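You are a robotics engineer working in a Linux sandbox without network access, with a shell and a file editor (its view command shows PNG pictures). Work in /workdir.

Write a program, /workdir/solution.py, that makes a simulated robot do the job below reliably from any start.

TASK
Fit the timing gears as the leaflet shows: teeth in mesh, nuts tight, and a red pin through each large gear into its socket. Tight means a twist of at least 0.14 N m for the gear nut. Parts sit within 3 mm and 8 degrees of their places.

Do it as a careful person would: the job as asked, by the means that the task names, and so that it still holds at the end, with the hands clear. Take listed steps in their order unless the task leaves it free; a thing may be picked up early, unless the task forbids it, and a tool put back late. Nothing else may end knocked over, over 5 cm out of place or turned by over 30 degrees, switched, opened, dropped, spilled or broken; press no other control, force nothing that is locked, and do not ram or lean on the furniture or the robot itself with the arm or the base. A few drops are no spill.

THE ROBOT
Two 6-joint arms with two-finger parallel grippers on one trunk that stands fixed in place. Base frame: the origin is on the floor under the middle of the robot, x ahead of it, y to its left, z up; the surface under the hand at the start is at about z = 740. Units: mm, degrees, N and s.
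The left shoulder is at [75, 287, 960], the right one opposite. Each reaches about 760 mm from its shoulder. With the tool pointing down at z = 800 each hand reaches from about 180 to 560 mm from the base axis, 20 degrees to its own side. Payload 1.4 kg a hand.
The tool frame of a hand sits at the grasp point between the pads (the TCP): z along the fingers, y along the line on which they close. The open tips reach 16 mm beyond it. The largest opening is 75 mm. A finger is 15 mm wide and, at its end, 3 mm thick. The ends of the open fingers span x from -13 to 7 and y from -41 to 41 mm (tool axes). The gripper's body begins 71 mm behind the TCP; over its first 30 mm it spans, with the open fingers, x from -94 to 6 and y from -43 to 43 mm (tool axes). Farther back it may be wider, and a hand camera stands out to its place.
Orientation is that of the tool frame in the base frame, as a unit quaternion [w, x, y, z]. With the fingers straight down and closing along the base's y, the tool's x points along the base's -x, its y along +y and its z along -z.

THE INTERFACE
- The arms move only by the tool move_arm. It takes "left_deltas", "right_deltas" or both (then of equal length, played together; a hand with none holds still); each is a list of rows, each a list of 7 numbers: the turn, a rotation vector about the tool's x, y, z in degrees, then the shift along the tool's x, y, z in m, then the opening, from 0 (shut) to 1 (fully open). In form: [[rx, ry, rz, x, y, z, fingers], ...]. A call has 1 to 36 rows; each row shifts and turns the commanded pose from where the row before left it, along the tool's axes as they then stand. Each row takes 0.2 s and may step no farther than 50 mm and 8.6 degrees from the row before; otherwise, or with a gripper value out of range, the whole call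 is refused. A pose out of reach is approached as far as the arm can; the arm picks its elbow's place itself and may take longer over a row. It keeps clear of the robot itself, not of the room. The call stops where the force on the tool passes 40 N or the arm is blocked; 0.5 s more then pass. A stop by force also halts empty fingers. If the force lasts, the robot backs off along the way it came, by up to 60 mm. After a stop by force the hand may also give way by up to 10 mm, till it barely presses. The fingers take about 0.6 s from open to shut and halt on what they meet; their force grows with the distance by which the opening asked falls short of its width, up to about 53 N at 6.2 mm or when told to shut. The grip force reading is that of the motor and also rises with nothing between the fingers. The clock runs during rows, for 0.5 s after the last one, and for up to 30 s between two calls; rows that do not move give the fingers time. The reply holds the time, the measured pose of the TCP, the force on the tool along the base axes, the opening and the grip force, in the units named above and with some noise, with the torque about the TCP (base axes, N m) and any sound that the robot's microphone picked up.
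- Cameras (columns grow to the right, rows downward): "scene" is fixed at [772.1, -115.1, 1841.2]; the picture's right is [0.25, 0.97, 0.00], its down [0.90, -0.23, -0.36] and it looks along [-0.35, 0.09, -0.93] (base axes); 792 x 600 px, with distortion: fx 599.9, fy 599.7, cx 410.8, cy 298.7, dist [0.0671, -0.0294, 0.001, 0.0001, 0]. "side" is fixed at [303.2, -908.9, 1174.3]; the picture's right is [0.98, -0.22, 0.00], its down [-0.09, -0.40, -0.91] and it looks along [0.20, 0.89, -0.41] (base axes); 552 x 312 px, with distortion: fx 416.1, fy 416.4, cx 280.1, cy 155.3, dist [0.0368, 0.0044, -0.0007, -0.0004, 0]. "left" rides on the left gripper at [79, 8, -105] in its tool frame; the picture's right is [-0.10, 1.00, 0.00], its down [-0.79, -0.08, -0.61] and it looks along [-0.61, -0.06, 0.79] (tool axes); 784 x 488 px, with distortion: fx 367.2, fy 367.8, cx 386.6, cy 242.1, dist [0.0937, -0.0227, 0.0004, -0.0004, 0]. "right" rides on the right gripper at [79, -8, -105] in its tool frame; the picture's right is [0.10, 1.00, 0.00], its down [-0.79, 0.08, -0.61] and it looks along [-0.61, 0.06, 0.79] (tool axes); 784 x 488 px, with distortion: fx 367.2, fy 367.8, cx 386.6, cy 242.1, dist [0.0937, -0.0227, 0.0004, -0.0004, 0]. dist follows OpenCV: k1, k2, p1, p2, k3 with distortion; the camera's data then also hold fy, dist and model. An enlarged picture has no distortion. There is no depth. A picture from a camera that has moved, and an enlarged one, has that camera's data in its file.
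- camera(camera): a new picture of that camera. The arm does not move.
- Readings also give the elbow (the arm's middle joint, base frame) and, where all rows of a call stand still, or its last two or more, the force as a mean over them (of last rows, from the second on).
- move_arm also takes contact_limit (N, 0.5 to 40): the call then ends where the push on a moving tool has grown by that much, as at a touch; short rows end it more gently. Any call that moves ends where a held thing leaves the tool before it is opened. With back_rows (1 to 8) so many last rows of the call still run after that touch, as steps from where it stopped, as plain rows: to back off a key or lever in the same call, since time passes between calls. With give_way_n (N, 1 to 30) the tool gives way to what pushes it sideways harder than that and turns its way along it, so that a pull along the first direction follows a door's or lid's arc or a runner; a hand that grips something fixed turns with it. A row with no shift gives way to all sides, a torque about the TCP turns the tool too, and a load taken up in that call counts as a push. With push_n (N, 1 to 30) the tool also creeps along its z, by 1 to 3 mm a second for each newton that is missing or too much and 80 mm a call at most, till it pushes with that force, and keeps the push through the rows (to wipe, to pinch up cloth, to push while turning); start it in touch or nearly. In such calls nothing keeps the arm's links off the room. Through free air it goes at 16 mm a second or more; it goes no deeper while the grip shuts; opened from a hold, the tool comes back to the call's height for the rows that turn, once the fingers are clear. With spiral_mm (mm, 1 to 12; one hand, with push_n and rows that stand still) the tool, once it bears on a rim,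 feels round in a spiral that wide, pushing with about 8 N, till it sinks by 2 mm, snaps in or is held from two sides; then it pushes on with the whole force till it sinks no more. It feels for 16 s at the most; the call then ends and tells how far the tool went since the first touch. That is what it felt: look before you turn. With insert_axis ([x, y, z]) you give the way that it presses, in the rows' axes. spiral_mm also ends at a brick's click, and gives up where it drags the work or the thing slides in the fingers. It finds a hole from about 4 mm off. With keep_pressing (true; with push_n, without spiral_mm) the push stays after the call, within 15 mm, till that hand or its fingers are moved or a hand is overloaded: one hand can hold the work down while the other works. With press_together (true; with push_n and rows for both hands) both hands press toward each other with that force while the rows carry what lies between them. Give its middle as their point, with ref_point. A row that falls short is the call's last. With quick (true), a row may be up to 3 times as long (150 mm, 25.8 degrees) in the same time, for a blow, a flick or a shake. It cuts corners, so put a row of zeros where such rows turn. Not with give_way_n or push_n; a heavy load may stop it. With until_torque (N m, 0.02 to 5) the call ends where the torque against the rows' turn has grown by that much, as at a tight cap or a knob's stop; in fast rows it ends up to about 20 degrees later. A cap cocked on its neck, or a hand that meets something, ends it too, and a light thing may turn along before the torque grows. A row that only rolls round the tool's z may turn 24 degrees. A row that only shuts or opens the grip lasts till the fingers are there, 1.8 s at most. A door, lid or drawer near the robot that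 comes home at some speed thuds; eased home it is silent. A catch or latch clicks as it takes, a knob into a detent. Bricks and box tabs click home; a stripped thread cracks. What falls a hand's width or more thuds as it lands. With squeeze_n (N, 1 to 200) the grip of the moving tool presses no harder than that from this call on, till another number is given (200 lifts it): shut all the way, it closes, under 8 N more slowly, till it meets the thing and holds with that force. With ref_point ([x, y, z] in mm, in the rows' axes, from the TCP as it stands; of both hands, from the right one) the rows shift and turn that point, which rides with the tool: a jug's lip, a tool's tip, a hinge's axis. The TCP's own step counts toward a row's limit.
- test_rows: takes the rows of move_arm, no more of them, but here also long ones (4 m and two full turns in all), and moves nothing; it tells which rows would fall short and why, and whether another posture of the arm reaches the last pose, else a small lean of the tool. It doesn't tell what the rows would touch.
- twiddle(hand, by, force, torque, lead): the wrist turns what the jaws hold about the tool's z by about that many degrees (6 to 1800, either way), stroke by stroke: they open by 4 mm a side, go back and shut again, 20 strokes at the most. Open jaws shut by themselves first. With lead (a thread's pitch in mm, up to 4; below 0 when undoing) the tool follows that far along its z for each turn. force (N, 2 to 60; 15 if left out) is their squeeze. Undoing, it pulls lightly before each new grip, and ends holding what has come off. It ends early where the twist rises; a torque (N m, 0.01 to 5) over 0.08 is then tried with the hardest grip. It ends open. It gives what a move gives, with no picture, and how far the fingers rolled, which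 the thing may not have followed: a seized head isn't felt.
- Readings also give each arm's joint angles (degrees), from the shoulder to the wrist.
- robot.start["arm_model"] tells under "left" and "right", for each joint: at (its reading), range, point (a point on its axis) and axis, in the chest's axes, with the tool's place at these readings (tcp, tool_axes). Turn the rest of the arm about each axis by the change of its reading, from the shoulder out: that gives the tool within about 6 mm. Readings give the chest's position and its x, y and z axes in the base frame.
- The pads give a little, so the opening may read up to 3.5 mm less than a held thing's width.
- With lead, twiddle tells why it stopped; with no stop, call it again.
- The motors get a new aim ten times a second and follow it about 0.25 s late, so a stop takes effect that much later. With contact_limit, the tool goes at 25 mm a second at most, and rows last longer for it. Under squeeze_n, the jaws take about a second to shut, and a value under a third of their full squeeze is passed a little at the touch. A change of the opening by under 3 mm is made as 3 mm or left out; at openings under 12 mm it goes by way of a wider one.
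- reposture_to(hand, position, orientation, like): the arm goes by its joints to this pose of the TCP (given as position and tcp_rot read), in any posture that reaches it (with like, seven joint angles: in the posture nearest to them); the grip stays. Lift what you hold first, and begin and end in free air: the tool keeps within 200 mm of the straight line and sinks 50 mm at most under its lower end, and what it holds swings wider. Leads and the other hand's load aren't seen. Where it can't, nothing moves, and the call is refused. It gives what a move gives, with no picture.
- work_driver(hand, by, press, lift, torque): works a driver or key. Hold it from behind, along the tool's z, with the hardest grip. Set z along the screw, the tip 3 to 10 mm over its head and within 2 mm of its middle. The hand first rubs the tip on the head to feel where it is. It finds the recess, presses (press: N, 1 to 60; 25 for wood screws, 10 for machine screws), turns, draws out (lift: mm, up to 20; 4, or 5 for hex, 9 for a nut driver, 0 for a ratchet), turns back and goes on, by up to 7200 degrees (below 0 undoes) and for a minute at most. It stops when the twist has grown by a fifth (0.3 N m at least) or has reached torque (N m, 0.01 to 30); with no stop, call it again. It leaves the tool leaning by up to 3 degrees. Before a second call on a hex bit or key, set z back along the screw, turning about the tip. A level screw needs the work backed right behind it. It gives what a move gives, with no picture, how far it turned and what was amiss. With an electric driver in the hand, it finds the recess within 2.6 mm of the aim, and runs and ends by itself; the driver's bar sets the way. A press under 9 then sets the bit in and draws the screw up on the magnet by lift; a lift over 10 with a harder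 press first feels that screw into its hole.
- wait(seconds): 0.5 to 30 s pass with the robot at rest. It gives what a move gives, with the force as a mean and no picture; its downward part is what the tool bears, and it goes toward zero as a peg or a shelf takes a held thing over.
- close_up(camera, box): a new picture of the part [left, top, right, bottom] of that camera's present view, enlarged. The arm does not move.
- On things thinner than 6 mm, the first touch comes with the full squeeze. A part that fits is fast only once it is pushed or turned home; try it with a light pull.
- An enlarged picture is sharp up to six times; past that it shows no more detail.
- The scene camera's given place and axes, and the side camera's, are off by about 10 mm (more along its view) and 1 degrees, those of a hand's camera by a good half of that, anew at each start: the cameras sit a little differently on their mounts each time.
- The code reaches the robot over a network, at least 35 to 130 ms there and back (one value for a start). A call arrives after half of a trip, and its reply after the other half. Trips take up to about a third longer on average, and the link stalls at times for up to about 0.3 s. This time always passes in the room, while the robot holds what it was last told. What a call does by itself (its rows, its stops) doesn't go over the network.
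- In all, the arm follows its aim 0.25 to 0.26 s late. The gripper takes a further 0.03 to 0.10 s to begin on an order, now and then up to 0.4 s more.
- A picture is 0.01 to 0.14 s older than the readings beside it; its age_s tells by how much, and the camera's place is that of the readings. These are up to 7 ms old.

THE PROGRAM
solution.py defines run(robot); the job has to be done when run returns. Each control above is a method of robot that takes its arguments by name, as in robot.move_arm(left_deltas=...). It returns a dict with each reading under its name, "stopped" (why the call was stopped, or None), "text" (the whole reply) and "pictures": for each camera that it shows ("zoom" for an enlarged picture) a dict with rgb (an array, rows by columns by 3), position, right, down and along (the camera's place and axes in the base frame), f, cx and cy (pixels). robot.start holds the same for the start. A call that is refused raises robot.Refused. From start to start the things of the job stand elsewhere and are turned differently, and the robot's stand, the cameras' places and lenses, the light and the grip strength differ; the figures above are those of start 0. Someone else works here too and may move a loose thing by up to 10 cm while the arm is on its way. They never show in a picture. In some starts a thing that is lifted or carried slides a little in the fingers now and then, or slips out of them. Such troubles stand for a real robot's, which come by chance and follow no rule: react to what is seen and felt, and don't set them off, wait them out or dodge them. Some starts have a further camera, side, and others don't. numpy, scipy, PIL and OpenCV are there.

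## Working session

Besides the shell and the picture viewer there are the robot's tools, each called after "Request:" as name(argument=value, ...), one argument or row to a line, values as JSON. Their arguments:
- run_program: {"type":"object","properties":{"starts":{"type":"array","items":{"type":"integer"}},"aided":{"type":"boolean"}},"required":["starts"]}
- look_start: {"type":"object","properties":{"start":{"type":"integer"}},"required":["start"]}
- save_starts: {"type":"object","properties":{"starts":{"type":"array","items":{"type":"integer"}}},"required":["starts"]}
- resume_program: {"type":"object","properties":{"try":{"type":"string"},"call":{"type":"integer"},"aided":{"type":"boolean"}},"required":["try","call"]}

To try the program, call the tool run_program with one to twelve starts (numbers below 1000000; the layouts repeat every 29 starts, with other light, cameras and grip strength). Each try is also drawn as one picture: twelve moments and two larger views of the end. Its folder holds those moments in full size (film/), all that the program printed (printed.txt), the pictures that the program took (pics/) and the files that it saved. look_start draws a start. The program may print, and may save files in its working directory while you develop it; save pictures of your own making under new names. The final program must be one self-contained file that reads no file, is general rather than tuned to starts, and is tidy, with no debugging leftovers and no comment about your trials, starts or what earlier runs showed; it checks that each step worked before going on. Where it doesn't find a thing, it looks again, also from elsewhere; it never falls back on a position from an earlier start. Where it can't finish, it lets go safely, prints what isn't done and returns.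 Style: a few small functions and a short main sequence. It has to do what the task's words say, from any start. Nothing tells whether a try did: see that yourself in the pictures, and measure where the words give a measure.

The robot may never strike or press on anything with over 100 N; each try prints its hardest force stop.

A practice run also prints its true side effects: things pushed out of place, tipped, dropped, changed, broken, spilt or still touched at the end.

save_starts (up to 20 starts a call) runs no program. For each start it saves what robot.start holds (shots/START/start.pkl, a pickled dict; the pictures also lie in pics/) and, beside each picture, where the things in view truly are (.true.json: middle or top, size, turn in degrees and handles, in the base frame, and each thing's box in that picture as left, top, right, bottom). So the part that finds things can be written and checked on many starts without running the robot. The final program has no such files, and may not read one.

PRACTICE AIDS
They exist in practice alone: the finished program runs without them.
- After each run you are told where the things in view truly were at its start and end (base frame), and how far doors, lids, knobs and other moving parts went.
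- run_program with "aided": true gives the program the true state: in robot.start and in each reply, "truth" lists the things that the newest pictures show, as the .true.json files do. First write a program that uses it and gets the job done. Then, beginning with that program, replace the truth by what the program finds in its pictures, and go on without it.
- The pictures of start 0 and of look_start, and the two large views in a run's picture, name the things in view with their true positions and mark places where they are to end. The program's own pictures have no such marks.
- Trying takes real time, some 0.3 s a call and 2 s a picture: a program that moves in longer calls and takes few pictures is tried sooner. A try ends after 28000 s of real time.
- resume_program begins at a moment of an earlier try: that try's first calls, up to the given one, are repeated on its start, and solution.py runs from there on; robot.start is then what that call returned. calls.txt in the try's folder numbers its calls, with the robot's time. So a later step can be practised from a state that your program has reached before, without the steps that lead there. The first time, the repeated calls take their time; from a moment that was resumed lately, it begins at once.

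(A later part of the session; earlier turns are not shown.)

```bash
cd /workdir; cat src/g_survey.py src/h_plan.py
```

```text
# ---------------------------------------------------------------- the bench and what lies on it

CELL, LEVEL = 0.8, 14.0  # the top view's mm per pixel, and the height of its plane


class TopView(View):
    """The table as seen from straight above, put together from enlarged pictures of one camera."""

    def __init__(self, camera, spots, radius):
        views = [camera.look(spot, radius) for spot in spots]
        self.camera, self.eye, self.cache = camera, camera.pose(), {}
        self.corner = np.min(spots, 0) + [-radius, -radius, LEVEL]
        cells = np.indices(((np.ptp(spots, axis=0)[:2] + 2 * radius) / CELL).astype(int)).transpose(1, 2, 0)
        points = apply(inv(self.eye), self.corner + CELL * cells @ np.eye(2, 3)).astype(np.float32)
        self.rgb, best = np.zeros(points.shape, np.uint8), np.ones(points.shape[:2])
        for view in views:
            uv = view.pixels(points).astype(np.float32)
            outward = abs(2 * uv / view.size - 1).max(-1) + cv2.remap(view.covered, uv, None, cv2.INTER_NEAREST)
            better = outward < best
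            self.rgb[better], best[better] = cv2.remap(view.rgb, uv, None, cv2.INTER_LINEAR)[better], outward[better]
        self.seen = best < 1
        self.sort_colours()

    def sort_colours(self):
        """Tells the green of the table, blue and red apart, whatever the camera's colour cast."""
        smooth = cv2.blur(self.rgb, (3, 3)) + np.float32(6)
        tint = np.log(smooth[..., 1:2] / smooth[..., ::2])
        samples = tint[self.seen][::50]
        tint -= samples[np.argsort(samples.sum(1))[len(samples) * 6 // 10:len(samples) * 8 // 10 + 1]].mean(0)
        self.table, self.blue = (self.seen & (norm(tint - at, axis=2) < r) for at, r in ((0, 0.16), ((0, -0.28), 0.12)))
        self.red = self.seen & (tint[..., 0] < -0.6) & (tint[..., 1] < 0.2)

    def point(self, cells, z):
        """The points at height z that these cells show."""
        eye = self.camera.pose()
        rays = apply(eye @ inv(self.eye), self.corner + CELL * np.asarray(cells) @ np.eye(2, 3)) - eye[:3, 3]
        return eye[:3, 3] + rays * (z - eye[2, 3]) / rays[..., 2:]

    def around(self, image, cell, radius):
        """The image's values on a circle."""
        cells = cell + polar(radius / CELL, np.arange(0, 360, 10))[:, :2]
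        return image[tuple(np.clip(cells, 0, np.array(image.shape[:2]) - 1).round().astype(int).T)]

    def matches(self, shape, level, turns, shrink=1):
        """Where the shape's edges of this level lie along the picture's, best first: (cell, turn)."""
        keep, grain, scores = abs(shape.points[:, 2] - level) < 1, self.grain(shrink), []
        half = int(norm(shape.points[keep, :2], axis=1).max() / CELL / shrink) + 2
        for turn in turns:
            points, (dx, dy, _) = shape.points[keep] @ rot(Z, -turn), (shape.tangents[keep] @ rot(Z, -turn)).T
            kernel = np.zeros((2 * half + 1, 2 * half + 1, 2), np.float32)
            cells = np.round(points[:, :2] / CELL / shrink).astype(int) + half
            np.add.at(kernel, tuple(cells.T), np.c_[dx * dx - dy * dy, -2 * dx * dy] / len(cells))
            scores.append(sum(cv2.filter2D(grain[..., k], -1, kernel[..., k]) for k in (0, 1)))
        best, turn = np.max(scores, 0), np.argmax(scores, 0)
        peaks = np.argwhere((best == cv2.dilate(best, np.ones((half, half)))) & (best > 0.45 * best.max()))
        peaks = sorted(map(tuple, peaks), key=lambda peak: -best[peak])
        return [((np.array(peak) + 0.5) * shrink - 0.5, turns[turn[peak]]) for peak in peaks]

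    def blobs(self, mask, least, most):
        """The patches of a mask whose area lies within bounds: (cell, direction of the long axis)."""
        _, labels, stats, _ = cv2.connectedComponentsWithStats(mask.astype(np.uint8))
        for label in np.flatnonzero((least < stats[:, -1] * CELL ** 2) & (stats[:, -1] * CELL ** 2 < most)):
            cells = np.argwhere(labels == label)
            yield cells.mean(0), long_axis(cells)

    def sightings(self, kind):
        """For each cell that may show such a part, the poses that it may have. A washer's x axis is along its rack."""
        if kind is PIN:
            for cell, way in self.blobs(self.red, 70, 900):
                lying = [upright(self.point(cell, 7), way + turn) @ pose(rot(Y, 90), -38 * X) for turn in (0, 180)]
                yield cell, [shift(self.point(cell, 42) - 42 * Z), *lying]
            return
        for cell, turn in self.matches(kind.shape, kind.face, np.arange(5) * kind.period / 5 if kind.period else [0]):
            base = 0
            if kind is WASHER and self.around(self.blue, cell, 20).mean() > 0.1:
                rack = np.argwhere(self.blue)
                base, turn = RACK_TOP, long_axis(rack[norm(rack - cell, axis=1) < 60 / CELL])
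            if self.around(self.blue, cell, 0.7 * kind.radius).mean() < 0.5:
                yield cell, [upright(self.point(cell, base + kind.face) - kind.face * Z, turn)]

    def ground(self, known):
        """What stands on the table besides the known rings, as rings, and its free places (x, y, room)."""
        step, disc = 15, cv2.getStructuringElement(cv2.MORPH_ELLIPSE, (7, 7))
        table, blue, seen = (cv2.blur(mask.astype(np.float32), (9, 9))[::step, ::step] > 0.5
                             for mask in (self.table, self.blue, self.seen))
        _, labels, stats, _ = cv2.connectedComponentsWithStats(table.astype(np.uint8))
        table = labels == 1 + stats[1:, -1].argmax()
        points = self.point(step * np.indices(table.shape).transpose(1, 2, 0), 5)[..., :2]
        other = np.maximum.accumulate(table) & ~table & (gap(points, known) > 10)
        tall = cv2.morphologyEx((other | ~seen).astype(np.uint8), cv2.MORPH_OPEN, disc) * seen
        tops = np.where(tall, 2.7 * step * CELL * np.cumsum(tall, 0), 16 * (blue & other))
        room = cv2.distanceTransform(np.pad(table, 1).astype(np.uint8), cv2.DIST_L2, 5)[1:-1, 1:-1] * step * CELL
        clutter = [(*at, -1, 7, 0, top) for at, top in zip(points[tops > 0], tops[tops > 0])]
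        return clutter, np.dstack([points, room])[::4, ::4].reshape(-1, 3)


def long_axis(cells):
    return bearing(np.linalg.eigh(np.cov(cells.T))[1][:, 1])


def gap(points, rings):
    """How far each point is from the nearest ring, seen from above."""
    rings = np.reshape(rings, (-1, 6))
    return (norm(points[..., None, :2] - rings[:, :2], axis=-1) - rings[:, 3]).min(-1)


class Bench:
    """What is known of the work: the case's pose, the loose parts, the fitted ones, and what else is in the way."""

    def __init__(self, robot):
        self.scene, self.arms = Camera(robot, 'scene'), [Arm(robot, 'left'), Arm(robot, 'right')]
        self.case, self.loose, self.fitted, self.clutter, self.places = None, [], {}, [], np.zeros((0, 3))
        self.setbacks = 0  # how often the present step has gone wrong

    def parts(self):
        return [*self.loose, *self.fitted.values()]

    def missing(self, kind):
        return kind.count - sum(part.kind is kind for part in self.parts())

    def on_case(self, rings):
        return [(*apply(self.case, [x, y, 0])[:2], *rest) for x, y, *rest in rings]

    def rings(self, but=None):
        """The case's studs and the parts, but for one and for what is in a hand."""
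        others = [part for part in self.parts() if part not in (but, *(arm.part for arm in self.arms))]
        return self.on_case(CASE.rings) + [ring for part in others for ring in part.rings()]

    def tray(self):
        """Rings that hold the case's floor and rim."""
        return self.on_case([(*at, -1, 62 if name in SOCKETS else 42, 0, 17) for name, at in STUDS.items()]
                            + [(x, y, -1, 42, 0, 17) for x, y in ((45, 0), (-20, 45), (-20, -45))])

    def seats(self, at, z, yaws=range(0, 360, 10)):
        return np.array([self.case @ upright((*at, z), yaw) for yaw in yaws])


def turned_to_hole(view, eye, T):
    """A large gear's pose, turned by whole teeth so that its x axis runs through the red ring round its hole."""
    poses, redness = [T @ upright((0, 0, 0), turn) for turn in np.arange(0, 359, LARGE.period)], []
    ring = polar(5.9, np.arange(0, 360, 15), FACE) + PIN_CIRCLE * X
    for turned in poses:
        red, green, _ = view.colours(apply(inv(eye) @ turned, ring)).T
        redness.append(np.sum(red + 6 > 1.5 * (green + 6)))
    return poses[np.argmax(redness)] if max(redness) > 6 else T


def inspect(bench, camera, part, sigma, guesses=None):
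    """Looks at a part that lies within sigma (across, up, tilt) of its pose, or of a guess, and notes its pose."""
    kind, (across, up, tilt), guesses = part.kind, sigma, part.kind.turns(guesses or [part.T])
    view = camera.look(part.middle(), max(kind.radius, kind.height / 2) + 10 + 3 * across)
    spin = 5 if max(map(tilt_of, guesses)) > 60 else kind.period / 12 + 0.01
    score, T = camera.locate(view, kind.shape, guesses, [across, across, up, tilt, tilt, spin], bench.rings(part))
    if score < GOOD_FIT:
        raise Trouble(f'the {kind.name} is not where it should be')
    if kind.period:
        turn = yaw_of(inv(part.T) @ T)
        T = T @ upright((0, 0, 0), wrap(turn, kind.period) - turn)
    part.T = turned_to_hole(view, camera.pose(), T) if kind is LARGE else T
    return score


def inspect_loose(bench, camera, part, across, guesses=None):
    """The same for a part that rests somewhere. A washer may have tipped off its block on the rack, or fallen."""
    if part.kind is WASHER and part.middle()[2] > 5:
        flat = upright(part.middle() - 2 * Z, yaw_of(part.T))
        tipped = [about(part.middle(), rot(polar(1, way), 30)) @ flat for way in range(0, 360, 90)]
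        score = inspect(bench, camera, part, (across, across, 2 * across), [part.T, flat, *tipped] * (across > 3))
        if part.middle()[2] > 5:
            return score
        part.T, guesses = shift(part.middle() * [1, 1, 0]), None
    on_table = gap(part.middle(), bench.tray()) > 0
    return inspect(bench, camera, part, (across, 0.2, 0.1) if on_table else (across, 3, 3), guesses)


def find_case(bench, top):
    for cell, turn in top.matches(CASE, 16.6, np.arange(-180, 180, 4), 3)[:3]:
        guess = upright(top.point(cell, 16.6) - 16.6 * Z, turn)
        view = top.camera.look(guess[:3, 3], 160)
        score, T = top.camera.locate(view, CASE, [guess], [20, 20, 0.1, 0.03, 0.03, 2])
        if score >= GOOD_FIT:
            bench.case = upright(T[:3, 3] * [1, 1, 0], yaw_of(T))
            top.camera.locate(view, CASE, [bench.case], FIXED)
            return


def find_parts(bench, top):
    """Takes a closer look at whatever on the table resembles a missing part."""
    for kind in KINDS:
        looks = bench.missing(kind) + 4
        for cell, guesses in top.sightings(kind) if bench.missing(kind) else ():
            part = Part(kind, guesses[0])
            beside = top.around(top.table, cell, kind.radius + 14)
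            if beside.mean() < 0.25 or gap(top.point(cell, LEVEL), bench.rings() + bench.tray()) < 3:
                continue
            with suppress(Trouble):
                if inspect_loose(bench, top.camera, part, 4, guesses) > 0.55:
                    inner, outer = (top.around(top.rgb, cell, r) for r in (0.75 * kind.radius, kind.radius + 14))
                    part.shade = np.median(inner) / np.median(outer[beside])
                    bench.loose.append(part)
            looks -= 1
            if not looks or not bench.missing(kind):
                break


def survey(bench):
    """With the arms out of the way, finds all that the scene camera shows."""
    for part in list(bench.loose):
        try:
            inspect_loose(bench, bench.scene, part, 2)
        except Trouble:
            bench.loose.remove(part)
    top = TopView(bench.scene, [(x, y, 0) for x in (340, 640) for y in (-480, -160, 160, 480)], 200)
    if bench.case is None:
        find_case(bench, top)
    if bench.case is not None:
        find_parts(bench, top)
        bench.clutter, bench.places = top.ground(bench.rings() + bench.tray())


# ---------------------------------------------------------------- planning

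CARRY = 78.0  # the height at which what hangs lowest clears the studs and the standing pins
PITCHES = [-40, -25, -12, 0, 8, 16, 24, 30, 35, 40, 44, 48, 51, 53, 55, 57, 59, 61]
OPEN_TO_TAKE, OPEN_TO_LEAVE = 14, 7
BEAM = 150, 425, 95  # the upper front corner of the beam that bears the arms
PARK = np.array([-70.0, -25, 100, 70, 90, 0])


def grasp_pose(pinch, yaw, pitch):
    """The tool's pose with its fingertips at height pinch on the z axis."""
    R, lean = tool_turn(yaw, pitch), np.sin(np.radians(pitch))
    return pose(R, (pinch + (FINGER_FRONT - 3 * lean) * abs(lean)) * Z - R @ [3 * lean, 0, 16])


def grasps_for(kind, T, floor=0.0):
    """The tool poses, in its frame, that grip a part which lies at T over a floor, and what speaks against each."""
    if tilt_of(T) > 60:
        level = inv(T) @ upright(apply(T, (kind.pinch + 2) * Z), bearing(T[:3, 2]))
        frames = [level @ pose(rot(X, lean)) @ shift(abs(lean) / 8 * Z) for lean in range(-20, 21, 5)]
        yaws, pinch, highest = (0, 180), -4.5, -2
    else:
        frames, yaws, pinch, highest = [np.eye(4)], range(0, 360, 10), kind.pinch, max(kind.height - 3, 1)
    grasps, faults = [], []
    for frame, yaw, pitch in itertools.product(frames, yaws, PITCHES):
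        height = max(pinch, max(floor + 0.5, 2.4 * (pitch - 53)) - (T @ frame)[2, 3])  # keeps the camera off the table
        if height <= highest:
            grasps.append(frame @ grasp_pose(height, yaw, pitch))
            faults.append((np.degrees((T @ grasps[-1])[2, 1]) / 5) ** 2)
            if kind is NUT:  # it is gripped by its flats
                faults[-1] += (wrap(yaw, NUT.period) / 5) ** 2
            if kind is WASHER and height < 0:  # the corners of the block under it would be pinched too
                faults[-1] += 20 * np.exp(-((abs(wrap(yaw, 180)) - 64) / 11) ** 2)
    return np.reshape(grasps, (-1, 4, 4)), np.array(faults)


def slant(grasps):
    """What speaks against pushing an upright part in with these grasps."""
    return ((180 - tilt_of(grasps)) / 26) ** 4


def strain(arm, T):
    """How awkward tool poses are for the arm; infinite where its joints can't take them."""
    q = arm.rough_readings(T)
    spare = np.minimum(q - LIMITS[0], LIMITS[1] - q).min(-1)
    bend = q[..., 2] - STRAIGHT + min(arm.x[ZERO][2], 0)
    cost = (q[..., 5] / 60) ** 2 + ((q[..., 4] - 90) / 40) ** 2 + ((180 - tilt_of(T)) / 24) ** 2
    cost += 30 / np.maximum(spare, 3) + (42 / np.maximum(bend, 11)) ** 4
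    return np.where((spare < 3) | (bend < 11), np.inf, cost)


def effort(arm, places, grasps):
    """The strain of coming straight down to a part at each of the places, with each of the grasps."""
    raised = places.copy()
    raised[..., 2, 3] = CARRY + 3
    return np.maximum(*(strain(arm, T[..., None, :, :] @ grasps) for T in (places, raised)))


def clear_of_body(arm, q):
    """How far the hand, at these readings, keeps from the robot's beam and from the arm's own base."""
    points = apply(arm.chain(q)[0], [(-36, 0, -40), (79, 0, -105), (0, 0, 0)]) * [1, arm.side, 1]
    return min(*norm(np.maximum(points - BEAM, 0), axis=1) - (88, 44, 43), norm(points[1] - (60, 300, 208)) - 100)


def route(arm, goal):
    """A path to these readings that doesn't sink on the way, and turns round the base with the hand drawn in."""
    ends = arm.q, goal
    floor = min(arm.lowest(arm.chain(q)[0]) for q in ends)
    drawn_in = min(ends, key=lambda q: norm(arm.chain(q)[0][:2, 3] - arm.root[:2]))
    for postures in [drawn_in] * int(abs(goal[0] - arm.q[0]) > 10), [PARK]:
        stops = [arm.q, *(np.r_[q[0], posture[1:]] for posture in postures for q in ends), goal]
        poses = [arm.chain(q)[0] for a, b in zip(stops, stops[1:]) for q in arm.sweep(a, b)]
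        path = [np.clip(arm.solve(shift(max(floor - arm.lowest(T), 0) * Z) @ T), *LIMITS) for T in poses]
        if min(clear_of_body(arm, q) for q in path) > 0:
            break
    return path


class Room:
    """The room round a hand at this opening, which may touch one part, and reach down beside a washer's block."""

    def __init__(self, bench, arm, opening, part=None):
        fingers = [np.linspace(block[:4], block[4:], 5).reshape(-1, 3) for block in finger_blocks(opening)]
        body = list(itertools.product(np.linspace(-94, 6, 6), np.linspace(-43, 43, 5), [-71]))
        camera = apply(arm.mount, list(itertools.product((-12, 0, 12), (-12, 0, 12), (-23, -11, 1))))
        self.fingers = np.vstack(fingers + [(rim[::4] + rim[3::4]) / 2 for rim in fingers])
        self.arm, self.body = arm, np.vstack([body, camera])
        clutter = [ring for ring in bench.clutter if ring[5] > 16 or not part or part.kind is not WASHER]
        self.rings = np.array(bench.rings(part) + bench.tray() + clutter)

    def crowding(self, T):
        """How near the hand at T comes to other things, the table and the robot; infinite where it is too near."""
        fingers, body, rings = apply(T, self.fingers), apply(T, self.body), self.rings
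        points, room = np.vstack([fingers, body]), min(10, body[:, 2].min() + 4.5)
        if T[0, 3] < 400:
            readings = self.arm.rough_readings(np.array([T, shift(CARRY * Z) @ T]))
            room = min(room, *(clear_of_body(self.arm, q) for q in readings))
        near = (rings[:, 5] > points[:, 2].min() - 10) & (norm(rings[:, :2] - T[:2, 3], axis=1) < rings[:, 3] + 170)
        x, y, _, radius, _, top = rings[near].T
        beside = np.hypot(points[:, :1] - x, points[:, 1:2] - y) - radius
        room = np.maximum(beside, points[:, 2:] - top).min(initial=room)
        return np.inf if room < 1.5 or fingers[:, 2].min() < -1 else 20 / room - 2


def best_goal(bench, arm, part, grasps, goals, costs=0):
    """The best (cost, grasp, goal) to put a part down with, given what each goal and grasp cost beforehand."""
    room = Room(bench, arm, part.kind.width + OPEN_TO_LEAVE, part)
    costs, best = costs + effort(arm, goals, grasps), (np.inf, None, None)
    for index in np.argsort(costs, None)[:2000]:
        goal, grasp = divmod(index, len(grasps))
        if costs[goal, grasp] >= best[0]:
            break
        cost = costs[goal, grasp] + room.crowding(goals[goal] @ grasps[grasp])
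        if cost < best[0]:
            best = cost, grasps[grasp], goals[goal]
    return best


def grip_costs(bench, arm, part):
    """The grasps with which an arm can take a part, and what each of them costs."""
    grasps, faults = grasps_for(part.kind, part.T, part.T[2, 3] * (gap(part.middle(), bench.tray()) < 0))
    faults += bench.setbacks * np.random.default_rng(bench.setbacks).uniform(0, 3, len(faults))  # try another way
    costs, room = faults + effort(arm, part.T, grasps), Room(bench, arm, part.kind.width + OPEN_TO_TAKE, part)
    for k in np.flatnonzero(costs < np.inf):
        costs[k] += room.crowding(part.T @ grasps[k])
    return grasps[costs < np.inf], costs[costs < np.inf]


def best_move(bench, part, goals, later=None):
    """The best (cost, grasp, goal, arm) to take a part to a goal with, given what each goal costs later on."""
    moves = []
    for arm in bench.arms:
        grasps, costs = grip_costs(bench, arm, part)
        moves.append((*best_goal(bench, arm, part, grasps, goals, costs + (slant(grasps) if later is None else later)),
                      arm))
    return min(moves, key=lambda move: move[0])


def stance_of(kind, T):
    """The pose in which a part that is held or lies like T rests on the table's origin."""
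    if tilt_of(T) < 60:
        return np.eye(4)
    return pose(rot(Y, 90) @ rot(Z, -bearing(-T[2, :2])), (-kind.height / 2, 0, kind.radius))


def resting_poses(bench, part, stance):
    """Poses in which the part could rest on a free place of the table, turned every way."""
    reach = max(part.kind.radius, part.kind.height / 2)
    free = (bench.places[:, 2] > reach + 20) & (gap(bench.places, bench.rings(part)) > reach + 30)
    places = bench.places[free & (norm(bench.places[:, :2] - (400, 0), np.inf, 1) < 400)]
    poses = [upright((x, y, 0), yaw) @ stance for x, y, _ in places for yaw in range(0, 360, 45)]
    return np.reshape(poses, (-1, 4, 4))


def best_stop(bench, part, goals):
    """The best (cost, grasp, stop, arm) to take a part to a place on the table, on its way to one of the goals."""
    stance = stance_of(part.kind, part.T)
    stops, (grasps, faults) = resting_poses(bench, part, stance), grasps_for(part.kind, stance)
    faults += slant(grasps)
    later = [effort(arm, stops, grasps) + faults + effort(arm, goals, grasps).min(0) for arm in bench.arms]
    return best_move(bench, part, stops, np.min(later, (0, 2))[:, None] + 3)


def plan_move(bench, part, goals):
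    """How to take a part to a goal, or first to a place from where that is easier: (arm, grasp, goal, direct)."""
    cost, grasp, goal, arm = best_move(bench, part, goals)
    if cost > 14:
        total, first_grasp, stop, first_arm = best_stop(bench, part, goals)
        if total < cost and best_move(bench, Part(part.kind, stop), goals)[0] <= cost - 6:
            return first_arm, first_grasp, stop, False
    if cost == np.inf:
        raise Trouble(f'no hand can take the {part.kind.name} to its place')
    return arm, grasp, goal, True


def too_far(bench, part):
    """Whether a part lies so far off that no hand gets a good grip on it."""
    far = min(norm((part.T[:3, 3] - arm.root)[:2]) for arm in bench.arms) > 640
    return far and min(grip_costs(bench, arm, part)[1].min(initial=np.inf) for arm in bench.arms) > 30


def plan_drawing(bench, part):
    """How to draw a part nearer by its bore: (arm, the tool's pose from the part's origin, the way)."""
    arm, plans = min(bench.arms, key=lambda arm: norm(part.T[:3, 3] - arm.root)), []
    room, outward = Room(bench, arm, 0, part), bearing(part.T[:3, 3] - arm.root)
    for turn, pitch, roll, veer in itertools.product((0, -20, 20), range(44, 70, 3), (-75, 75), (0, -35, 35)):
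        R, way = tool_turn(outward + turn, pitch) @ rot(Z, roll), polar(-55, outward + veer)
        corner = min((R @ (x, y, 16) for x in (FINGER[0][1], FINGER_FRONT) for y in (-3, 3)), key=lambda p: p[2])
        hook, track = pose(R, part.kind.height * Z - corner), part.T[:3, 3] + np.linspace(way / 3, way, 3)
        cost = strain(arm, shift(part.T[:3, 3]) @ hook) + (veer / 25) ** 2
        if cost < np.inf and gap(track, room.rings).min() > part.kind.radius + 2:
            cost += max(room.crowding(shift(at - 4 * Z) @ hook) for at in (part.T[:3, 3], *track))
            plans.append((cost, hook, way))
    cost, hook, way = min(plans, key=lambda plan: plan[0], default=(np.inf, None, None))
    return (arm, hook, way) if cost < np.inf else None


def plan_strokes(bench, nut):
    """How to turn a nut down its stud: (arm, pitch, first yaw, last yaw)."""
    ends = np.array([shift((*nut.T[:2, 3], z)) for z in (THREAD_START, NUT_SEAT)])
    plans = []
    for arm, pitch in itertools.product(bench.arms, range(0, 50, 5)):
        yaws, room = bearing(nut.T[:3, 3] - arm.root) + np.arange(-120, 121, 10), Room(bench, arm, 31, nut)
        grasps = np.array([grasp_pose(NUT.pinch, yaw, pitch) for yaw in yaws])
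        costs = effort(arm, ends, grasps).max(0)
        for k in np.flatnonzero(costs < np.inf):
            costs[k] += room.crowding(ends[1] @ grasps[k])
        for steps, last in itertools.product((6, 12, 18), range(len(yaws))):
            if last + steps < len(yaws):
                first = last + steps
                plans.append((costs[last:first + 1].max() + 60 / steps, arm, pitch, yaws[first], yaws[last]))
    cost, *plan = min(plans, key=lambda plan: plan[0])
    if cost == np.inf:
        raise Trouble('no hand can turn the nut')
    return plan


def vantage(bench, arm, point, turn, pitch, height):
    """A tool pose, with the fingertips at this height, from which the arm's camera sees a point; or None."""
    room = Room(bench, arm, 75)
    for pitch in range(pitch, 50, 5):
        R = tool_turn(bearing(point - arm.root) + turn, pitch)
        eye, ray = R @ arm.mount[:3, 3], R @ arm.mount[:3, :3] @ [0, -0.27, 1]
        T = pose(R, point + ray * (height - 16 * R[2, 2] + eye[2] - point[2]) / ray[2] - eye)
        if strain(arm, T) < 8 and room.crowding(T) < 0.1:
            return T
    return None
```

```bash
cd /workdir; cat src/i_skills.py src/j_steps.py
```

```text
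# ---------------------------------------------------------------- moving and handling

def rise(arm):
    """Goes straight up to carrying height; tells whether it got there."""
    lack = CARRY - arm.lowest(arm.tool())
    return lack < 6 or arm.go(shift(lack * Z) @ arm.tool())


def swing(arm, goal):
    """Goes to these readings, above all that stands on the bench."""
    for _ in range(3):
        rise(arm)
        if arm.follow(route(arm, goal)):
            return
        check_grip(arm)
    raise Trouble('the arm is held up')


def park(arm):
    if abs(arm.q - PARK).max() > 5:
        swing(arm, PARK)


def travel(bench, arm, T, opening=None):
    """Parks the other arm, and brings this one to T."""
    for other in bench.arms:
        if other is not arm:
            park(other)
    rise(arm)
    arm.opening = arm.opening if opening is None else opening
    swing(arm, arm.readings_for(T))


def hover(bench, arm, T, opening=None):
    """Brings the arm to carrying height straight above T."""
    travel(bench, arm, shift((CARRY + 2 - arm.lowest(T)) * Z) @ T, opening)


def see_case(bench, arm, at=(0, 0), radius=110):
    """Corrects what is known of the arm's pose by a look at the case."""
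    view = arm.look(apply(bench.case, [0.6 * at[0], 0.6 * at[1], 25]), radius)
    for hull in arm.part.hulls() if arm.part else ():
        view.cover(apply(inv(arm.eye()) @ arm.hold, hull))
    return arm.locate(view, CASE, [bench.case], FIXED, bench.rings()[len(CASE.rings):])[0] >= GOOD_FIT


def calibrate(bench, arm):
    """Learns where the arm's camera sits from the fingers, and the joints' errors from views of the case."""
    for opening in (75, 30):
        arm.grip(opening)
        view = arm.look(apply(arm.tool(), 5 * Z), 45)
        view.covered[:] = 0
        arm.locate(view, finger_outline(arm.width), [np.eye(4)], FIXED, held=True)
    good = 0
    for turn, pitch, height in (35, 15, 150), (-35, 15, 130), (0, 30, 110), (0, 5, 100), (15, 20, 170), (-15, 20, 170):
        T = vantage(bench, arm, bench.case[:3, 3] + 20 * Z, turn, pitch, height)
        if T is not None:
            travel(bench, arm, T, 75)
            good += see_case(bench, arm, radius=150)
        if good == 4:
            return
    if good < 2:
        raise Trouble(f"the {arm.name} hand's camera doesn't find the case")


def check_grip(arm):
    if arm.part and not -3.5 < arm.width - arm.part.kind.width < 2.5:
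        raise Trouble(f'the {arm.part.kind.name} is not in the grip')


def see_held(bench, arm):
    """Looks how the part lies in the hand."""
    check_grip(arm)
    kind = arm.part.kind
    view = arm.look(apply(arm.held(), kind.height / 2 * Z), max(kind.radius, kind.height / 2) + 14)
    score, hold = arm.locate(view, kind.shape, [arm.hold], (1.5, 0.4, 1.5, 1, 2, 1), bench.rings(), held=True)
    if score < 0.7:
        guesses = kind.turns([arm.hold]) if kind is NUT else [arm.hold]
        slid = arm.locate(view, kind.shape, guesses, (5, 1, 5, 2, 10, 2), bench.rings(), held=True)
        score, hold = slid if slid[0] > score + 0.1 else (score, hold)
    if score < GOOD_FIT:
        raise Trouble(f'the {kind.name} has shifted in the grip')
    arm.hold = hold


def grasp_part(bench, arm, part, grasp):
    """Comes down from above the part and shuts the fingers on it."""
    arm.go(shift((part.kind.height - part.kind.pinch + 8) * Z) @ part.T @ grasp)
    inspect_loose(bench, arm, part, 2)
    arm.go(part.T @ grasp, 8)
    if arm.settle(part.T @ grasp, 1.2) > 4:
        raise Trouble(f"the fingers don't get round the {part.kind.name}")
    arm.grip(0, 4)
    arm.part, arm.hold = part, inv(grasp)
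    if part.kind is NUT and tilt_of(part.T) < 60:
        arm.hold = arm.hold @ upright((0, 0, 0), wrap(yaw_of(grasp), NUT.period))
    check_grip(arm)


def draw_near(bench, part, arm, hook, way):
    """Sets the shut fingertips in a part's bore, and draws it this way along the table."""
    hover(bench, arm, shift(part.T[:3, 3]) @ hook, 0)
    for across, height in (4, 25), (2, 6):
        inspect_loose(bench, arm, part, across)
        arm.settle(shift(part.T[:3, 3] + height * Z) @ hook, 1.5)
    arm.load, start = -2, shift(part.T[:3, 3] - 4 * Z) @ hook
    arm.follow(arm.line(arm.tool(), start, 3) + arm.line(start, shift(way) @ start, 3), free=False)
    arm.load = 0
    rise(arm)
    part.T = shift(way) @ part.T
    inspect_loose(bench, arm, part, 7)


def pick_up(bench, part, goals):
    """Lifts a part, for one of the goals or for a stop on the way there: (arm, goal, direct)."""
    for across in (4, 2):
        if part.kind is not PIN and too_far(bench, part) and (plan := plan_drawing(bench, part)):
            draw_near(bench, part, *plan)
        arm, grasp, goal, direct = plan_move(bench, part, goals)
        hover(bench, arm, part.T @ grasp, part.kind.width + OPEN_TO_TAKE)
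        inspect_loose(bench, arm, part, across)
    grasp_part(bench, arm, part, grasp)
    arm.load = part.kind.weight
    if not rise(arm):
        check_grip(arm)
        let_go(arm)
        raise Trouble(f'the {part.kind.name} is caught on something')
    see_held(bench, arm)
    return arm, goal, direct


def over(arm, goal, z):
    """The tool's pose with the held part at height z over its goal."""
    return shift((z - goal[2, 3]) * Z) @ goal @ inv(arm.hold)


def press(arm, poses, force=0.0):
    """Leads the tool through poses in which the held part may meet something, and bear on it with a force."""
    path, start, arm.load = [], arm.tool(), arm.part.kind.weight - force
    for T in poses:
        path, start = path + arm.line(start, T, 3, 2), T
    arm.follow(path, free=False, rest=1)
    check_grip(arm)


def let_go(arm):
    """Takes the load off, opens the fingers a little and rises."""
    if arm.part:
        arm.part.T = arm.held()
    arm.load = 0
    arm.follow([arm.q], free=False)
    arm.grip(min(arm.width + 1 + OPEN_TO_LEAVE, 75))
    arm.part = None
    rise(arm)


def set_down(bench, arm, goal):
    """Puts the held part down on the table."""
    part = arm.part
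    hover(bench, arm, goal @ inv(arm.hold))
    with suppress(Trouble):
        see_held(bench, arm)
    arm.go(over(arm, goal, goal[2, 3] + 8))
    press(arm, [over(arm, goal, goal[2, 3] - 1.5)], part.kind.weight + 0.5)
    let_go(arm)
    part.T = shift((part.T[:3, 3] - goal[:3, 3]) * [1, 1, 0]) @ goal


def carry(bench, part, goals):
    """Ends with the part in a hand, which can put it down at one of the goals: (arm, goal)."""
    for _ in range(4):
        arm, goal, direct = pick_up(bench, part, goals)
        if direct:
            return arm, goal
        set_down(bench, arm, goal)
    raise Trouble(f'the {part.kind.name} is out of reach')


def bring(bench, kind, goals):
    """Brings the nearest loose part of a kind, or the brighter large gear, above one of the goals: (arm, goal)."""
    parts = [part for part in bench.loose if part.kind is kind]
    if not parts or kind is LARGE and bench.missing(kind):
        raise Trouble(f'the {kind.name} is not to be found')
    part = min(parts, key=lambda part: -part.shade if kind is LARGE else norm(part.T[:2, 3] - goals[0][:2, 3]))
    arm, goal = carry(bench, part, goals)
    if effort(arm, goal, inv(arm.hold)[None])[0] > 25:
        cost, _, goal = best_goal(bench, arm, part, inv(arm.hold)[None], goals)
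        if cost == np.inf:
            raise Trouble(f'the {kind.name} has shifted in the grip')
    hover(bench, arm, goal @ inv(arm.hold))
    see_held(bench, arm)
    see_case(bench, arm, apply(inv(bench.case), goal[:3, 3]))
    return arm, goal


def height_seen(bench, arm, goal):
    """The height of the held part, after a look at it and at the case."""
    see_held(bench, arm)
    see_case(bench, arm, apply(inv(bench.case), goal[:3, 3]))
    return arm.held()[2, 3]


def sink(bench, arm, goal, rim, radius):
    """Lowers the held part past a rim; if it comes to rest on it, rubs it round. Tells whether it has gone in."""
    steps = np.linspace(0, 1, 28)[1:]
    for spiral in [], polar(radius * np.sin(np.pi * steps), 1080 * steps):
        if len(spiral):
            press(arm, [shift(offset) @ over(arm, goal, rim - 1.5) for offset in spiral], 1.5)
        press(arm, [over(arm, goal, rim - 7)])
        if arm.held()[2, 3] < rim - 5 or height_seen(bench, arm, goal) < rim - 3:
            return True
    return False


def enter(bench, arm, goal, rim, within):
    """Aims the held part that closely at its goal, and takes it down past a rim."""
    for radius in 2.5, 4, 6:
        arm.go(over(arm, goal, rim + 6), 8)
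        height_seen(bench, arm, goal)
        if arm.settle(over(arm, goal, rim + 3), within) < 4 and sink(bench, arm, goal, rim, radius):
            return
    raise Trouble(f"the {arm.part.kind.name} doesn't go in")


def drive_home(bench, arm, goal):
    """Presses the held part down to its goal. For as long as it sticks, rocks it, bears down harder and grips anew."""
    part, grasp = arm.part, inv(arm.hold)
    for force, rock in (1.5, 0), (2, 3), (3, 7), (7, 4), (13, 4), (20, 4), (26, 4), (32, 4), (37, 7):
        if force > 25:
            let_go(arm)
            part.T = upright((*goal[:2, 3], part.T[2, 3]), yaw_of(part.T))
            grasp_part(bench, arm, part, grasp)
        turns = (0, rock, -rock, 0) if rock else (0,)
        press(arm, [goal @ upright(-Z, turn) @ grasp for turn in turns], part.kind.weight + force)
        if force > 3:
            press(arm, [goal @ grasp], part.kind.weight + 2)
        with suppress(Trouble):
            if height_seen(bench, arm, goal) < goal[2, 3] + 1.2:
                return
    raise Trouble(f"the {part.kind.name} doesn't go home")


def see_fitted(bench, arm, part):
    """Looks at a part on the case, and returns its pose in the case's frame."""
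    see_case(bench, arm, apply(inv(bench.case), part.T[:3, 3]))
    inspect(bench, arm, part, (1 if part.kind is WASHER else 0.4, 2.5, 1))
    return inv(bench.case) @ part.T


def sits(bench, arm, part, seat, leeway):
    """Whether the part is on its seat, as seen from here or else from other places."""
    for turn in None, 25, -25:
        T = turn and vantage(bench, arm, seat, turn, 5, 100)
        if T is not None:
            travel(bench, arm, T, 75)
        part.T = upright(seat, yaw_of(part.T))
        with suppress(Trouble):
            see_fitted(bench, arm, part)
            if norm(part.T[:3, 3] - seat) < leeway and tilt_of(part.T) < 5:
                part.T = upright((*seat[:2], part.T[2, 3]), yaw_of(part.T))
                return True
    return False


def leave(bench, arm, name, seat, leeway=1.5):
    """Lets go of the part and makes sure that it sits on its seat."""
    part = arm.part
    let_go(arm)
    if not sits(bench, arm, part, seat, leeway):
        raise Trouble(f"the {part.kind.name} doesn't sit in its place")
    bench.loose.remove(part)
    bench.fitted[name] = part


def put_aside(bench, arm):
    """Puts the held part on a free place of the table; from a little above it where the fingers are in the way."""
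    rise(arm)
    places = resting_poses(bench, arm.part, stance_of(arm.part.kind, arm.held()))
    for drop in 0, 4, 12:
        cost, _, goal = best_goal(bench, arm, arm.part, inv(arm.hold)[None], shift(drop * Z) @ places)
        if cost < np.inf:
            return set_down(bench, arm, goal)


def free_hands(bench):
    """Puts down what the hands hold, opens them and parks the arms."""
    for arm in bench.arms:
        arm.load = 0
        if arm.part in bench.loose and arm.width > 5:
            with suppress(Trouble):
                put_aside(bench, arm)
        if arm.opening == 0:
            let_go(arm)
        park(arm)


# ---------------------------------------------------------------- the steps

def search(bench):
    """Finds the case and the parts; what the scene camera doesn't show, the hands' cameras look for."""
    survey(bench)
    if bench.case is None:
        raise Trouble('the timing case is not to be found')
    for arm, spot in itertools.product(bench.arms, itertools.product((330, 500, 670), (0, 200, 400, 600))):
        if not any(map(bench.missing, KINDS)):
            break
        point = np.array([spot[0], spot[1] * arm.side, 0])
        T = vantage(bench, arm, point, 0, 0, 200)
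        if T is not None:
            travel(bench, arm, T, 75)
            find_parts(bench, TopView(arm, [point], 150))


def get_ready(bench):
    free_hands(bench)
    search(bench)
    for arm in bench.arms:
        calibrate(bench, arm)


def fit_on_stud(bench, kind, stud, yaws, name):
    """Pushes a gear or the bush down its stud, turned by one of the yaws."""
    arm, goal = bring(bench, kind, bench.seats(STUDS[stud], BOSS, yaws))
    enter(bench, arm, goal, STUD_TIP, 1.5)
    enter(bench, arm, goal, SHOULDER, 1.0)
    drive_home(bench, arm, goal)
    leave(bench, arm, name, goal[:3, 3])


def fit_bush(bench):
    fit_on_stud(bench, BUSH, 'idler', range(0, 360, 10), 'bush')


def timing_error(bench, stud):
    """By how much a large gear is turned past where its hole lies over its socket."""
    return wrap(yaw_of(inv(bench.case) @ bench.fitted[stud].T) - bearing(np.subtract(SOCKETS[stud], STUDS[stud])))


def meshing_yaws(bench, stud, mate):
    """The turns of a gear at which its teeth fit between those of a fitted one."""
    way, gear = bearing(np.subtract(STUDS[stud], STUDS[mate])), bench.fitted[mate]
    phase = (way - yaw_of(inv(bench.case) @ gear.T)) / gear.kind.period
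    return way + 180 + np.arange(0, 359, GEARS[stud].period) + (phase - 0.5) * GEARS[stud].period


def fit_gear(bench, stud):
    """Fits a gear in mesh; the large ones have their holes over their sockets at the same time."""
    mate = {'cam': None, 'idler': 'cam'}.get(stud, 'idler')
    if stud not in bench.fitted:
        yaws = meshing_yaws(bench, stud, mate) if mate else None
        if stud in SOCKETS:
            aim = bearing(np.subtract(SOCKETS[stud], STUDS[stud]))
            yaws = [min(yaws, key=lambda yaw: abs(wrap(yaw - aim - timing_error(bench, 'cam')))) if mate else aim]
        fit_on_stud(bench, GEARS[stud], stud, yaws, stud)
    see_gears(bench)
    if stud == 'pump' and abs(timing_error(bench, 'pump') - timing_error(bench, 'cam')) > LARGE.period / 2:
        bench.loose.append(bench.fitted.pop('pump'))
        raise Trouble('the pump gear is out by a tooth')


def see_gears(bench):
    """Notes how the fitted gears are turned."""
    arm = max(bench.arms, key=lambda arm: abs(arm.q - PARK).max())
    T = vantage(bench, arm, bench.case[:3, 3] + 25 * Z, 20 * wrap(bench.setbacks, 3), 5, 120)
    if T is not None:
        travel(bench, arm, T, 75)
    see_case(bench, arm, radius=150)
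    for stud in ('cam', 'idler', 'pump'):
        if stud in bench.fitted:
            inspect(bench, arm, bench.fitted[stud], (0.3, 0.5, 0.3))


def fit_washer(bench, stud):
    """The fingertips reach below the washer, so it is let go just over the hub."""
    arm, goal = bring(bench, WASHER, bench.seats(STUDS[stud], SHOULDER + 5))
    enter(bench, arm, goal, STUD_TIP, 1.0)
    press(arm, [goal @ inv(arm.hold)])
    leave(bench, arm, f'{stud} washer', goal[:3, 3] - 5 * Z, 3.5)


def start_nut(bench, stud):
    arm, goal = bring(bench, NUT, bench.seats(STUDS[stud], THREAD_START))
    enter(bench, arm, goal, STUD_TIP, 0.8)
    press(arm, [goal @ upright(-Z) @ inv(arm.hold)], 3)
    leave(bench, arm, f'{stud} nut', goal[:3, 3], 2.5)


def arc(arm, nut, pitch, yaw, stride):
    """A path round the nut's axis to this yaw of the tool."""
    middle = bearing(nut.T[:3, 3] - arm.root)
    start = middle + wrap(yaw_of(arm.tool()) - middle)
    yaws = np.linspace(start, yaw, int(abs(yaw - start) / stride) + 2)[1:]
    return [arm.readings_for(shift(nut.T[:3, 3]) @ grasp_pose(NUT.pinch, yaw, pitch)) for yaw in yaws]


def stroke(arm, nut, pitch, first, last, slow):
    """Grips the nut by its flats and turns it clockwise till it resists: (how far it turned, whether it did)."""
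    if slow:
        first = (first + last) / 2 + NUT.period / 2
    start = first + 5 - (first + 5 - yaw_of(nut.T)) % NUT.period
    end, stride, torque = (max(start - 30, last - 5), 2.5, 0.3) if slow else (last - 5, 7.5, 0.25)
    arm.follow(arc(arm, nut, pitch, start, 7.5))
    arm.grip(0)
    gripped, arm.load = abs(arm.width - NUT.width + 0.5) < 2.5, -2
    resisted = gripped and not arm.follow(arc(arm, nut, pitch, end, stride), free=False, until_torque=torque)
    turned = (start - yaw_of(arm.tool()) + 30) % 360 - 30
    nut.T = shift(-turned / 360 * THREAD_PITCH * Z) @ nut.T @ upright((0, 0, 0), -turned)
    arm.load = 0
    arm.follow([arm.q], free=False)
    arm.grip(31)
    return turned, resisted


def tighten_nut(bench, stud):
    """Runs the nut down stroke by stroke; it is tight once it is seen on its seat and withstands a slow, hard pull."""
    nut, seated = bench.fitted[f'{stud} nut'], False
    arm, pitch, first, last = plan_strokes(bench, nut)
    hover(bench, arm, shift(nut.T[:3, 3]) @ grasp_pose(NUT.pinch, first, pitch), 31)
    see_fitted(bench, arm, nut)
    arm.go(shift(nut.T[:3, 3]) @ grasp_pose(NUT.pinch, first, pitch), 8)
    for count in range(4 + 3000 // round(first - last)):
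        turned, resisted = stroke(arm, nut, pitch, first, last, slow=seated)
        if count % 3 == 0 or resisted or turned < 40:
            nut.T = upright(bench.seats(STUDS[stud], see_fitted(bench, arm, nut)[2, 3])[0, :3, 3], yaw_of(nut.T))
        if seated and resisted:
            return rise(arm)
        seated = resisted and nut.T[2, 3] < NUT_SEAT + 1
    raise Trouble("the nut doesn't come tight")


def time_gears(bench, stud):
    """Turns the gears by a large one's hub till its hole lies over its socket."""
    gear = bench.fitted[stud]
    for _ in range(4):
        see_gears(bench)
        if abs(timing_error(bench, stud)) < 2:
            return
        goal = gear.T @ upright((0, 0, 0), -timing_error(bench, stud))
        cost, grasp, _, arm = best_move(bench, gear, goal[None])
        if cost == np.inf:
            break
        hover(bench, arm, gear.T @ grasp, LARGE.width + OPEN_TO_TAKE)
        grasp_part(bench, arm, gear, grasp)
        press(arm, [arm.tool() @ inv(grasp) @ inv(gear.T) @ goal @ grasp], LARGE.weight)
        let_go(arm)
    raise Trouble(f"the {stud} gear's hole doesn't come over its socket")


def fit_pin(bench, stud):
    """The pin is aimed at the gear's hole, and from there at the socket."""
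    if 'cam pin' not in bench.fitted:
        time_gears(bench, stud)
    arm, goal = bring(bench, PIN, bench.seats(SOCKETS[stud], FLOOR))
    inspect(bench, arm, bench.fitted[stud], (0.3, 0.5, 0.3))
    hole = apply(bench.fitted[stud].T, PIN_CIRCLE * X)
    enter(bench, arm, shift((hole - goal[:3, 3]) * [1, 1, 0]) @ goal, BOSS + FACE, 0.8)
    if not any(sink(bench, arm, goal, SOCKET_TOP, radius) for radius in (2.5, 4, 6)):
        raise Trouble("the pin doesn't go into its socket")
    drive_home(bench, arm, goal)
    leave(bench, arm, f'{stud} pin', goal[:3, 3])


def attempt(bench, step, *arguments):
    """Does a step; where it goes wrong, clears the hands, looks at the bench again and tries anew."""
    for bench.setbacks in range(5):
        with suppress(Trouble):
            return step(bench, *arguments)
        free_hands(bench)
        for arm in bench.arms:
            arm.P += np.diag(0.15 * ARM_SIGMA) ** 2
        search(bench)
    return step(bench, *arguments)


STEPS = [(get_ready,), (fit_bush,), *((fit_gear, stud) for stud in STUDS), *((fit_washer, stud) for stud in STUDS),
         *((step, stud) for stud in STUDS for step in (start_nut, tighten_nut)), *((fit_pin, stud) for stud in SOCKETS)]


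def run(robot):
    bench, steps = Bench(robot), list(STEPS)
    try:
        while steps:
            attempt(bench, *steps[0])
            del steps[0]
    except (Trouble, robot.Refused) as trouble:
        undone = [' '.join([step.__name__.replace('_', ' '), *arguments]) for step, *arguments in steps]
        print(f'Stopped because {trouble}. Not done: {", ".join(undone)}.')
    with suppress(Trouble, robot.Refused):
        free_hands(bench)
```

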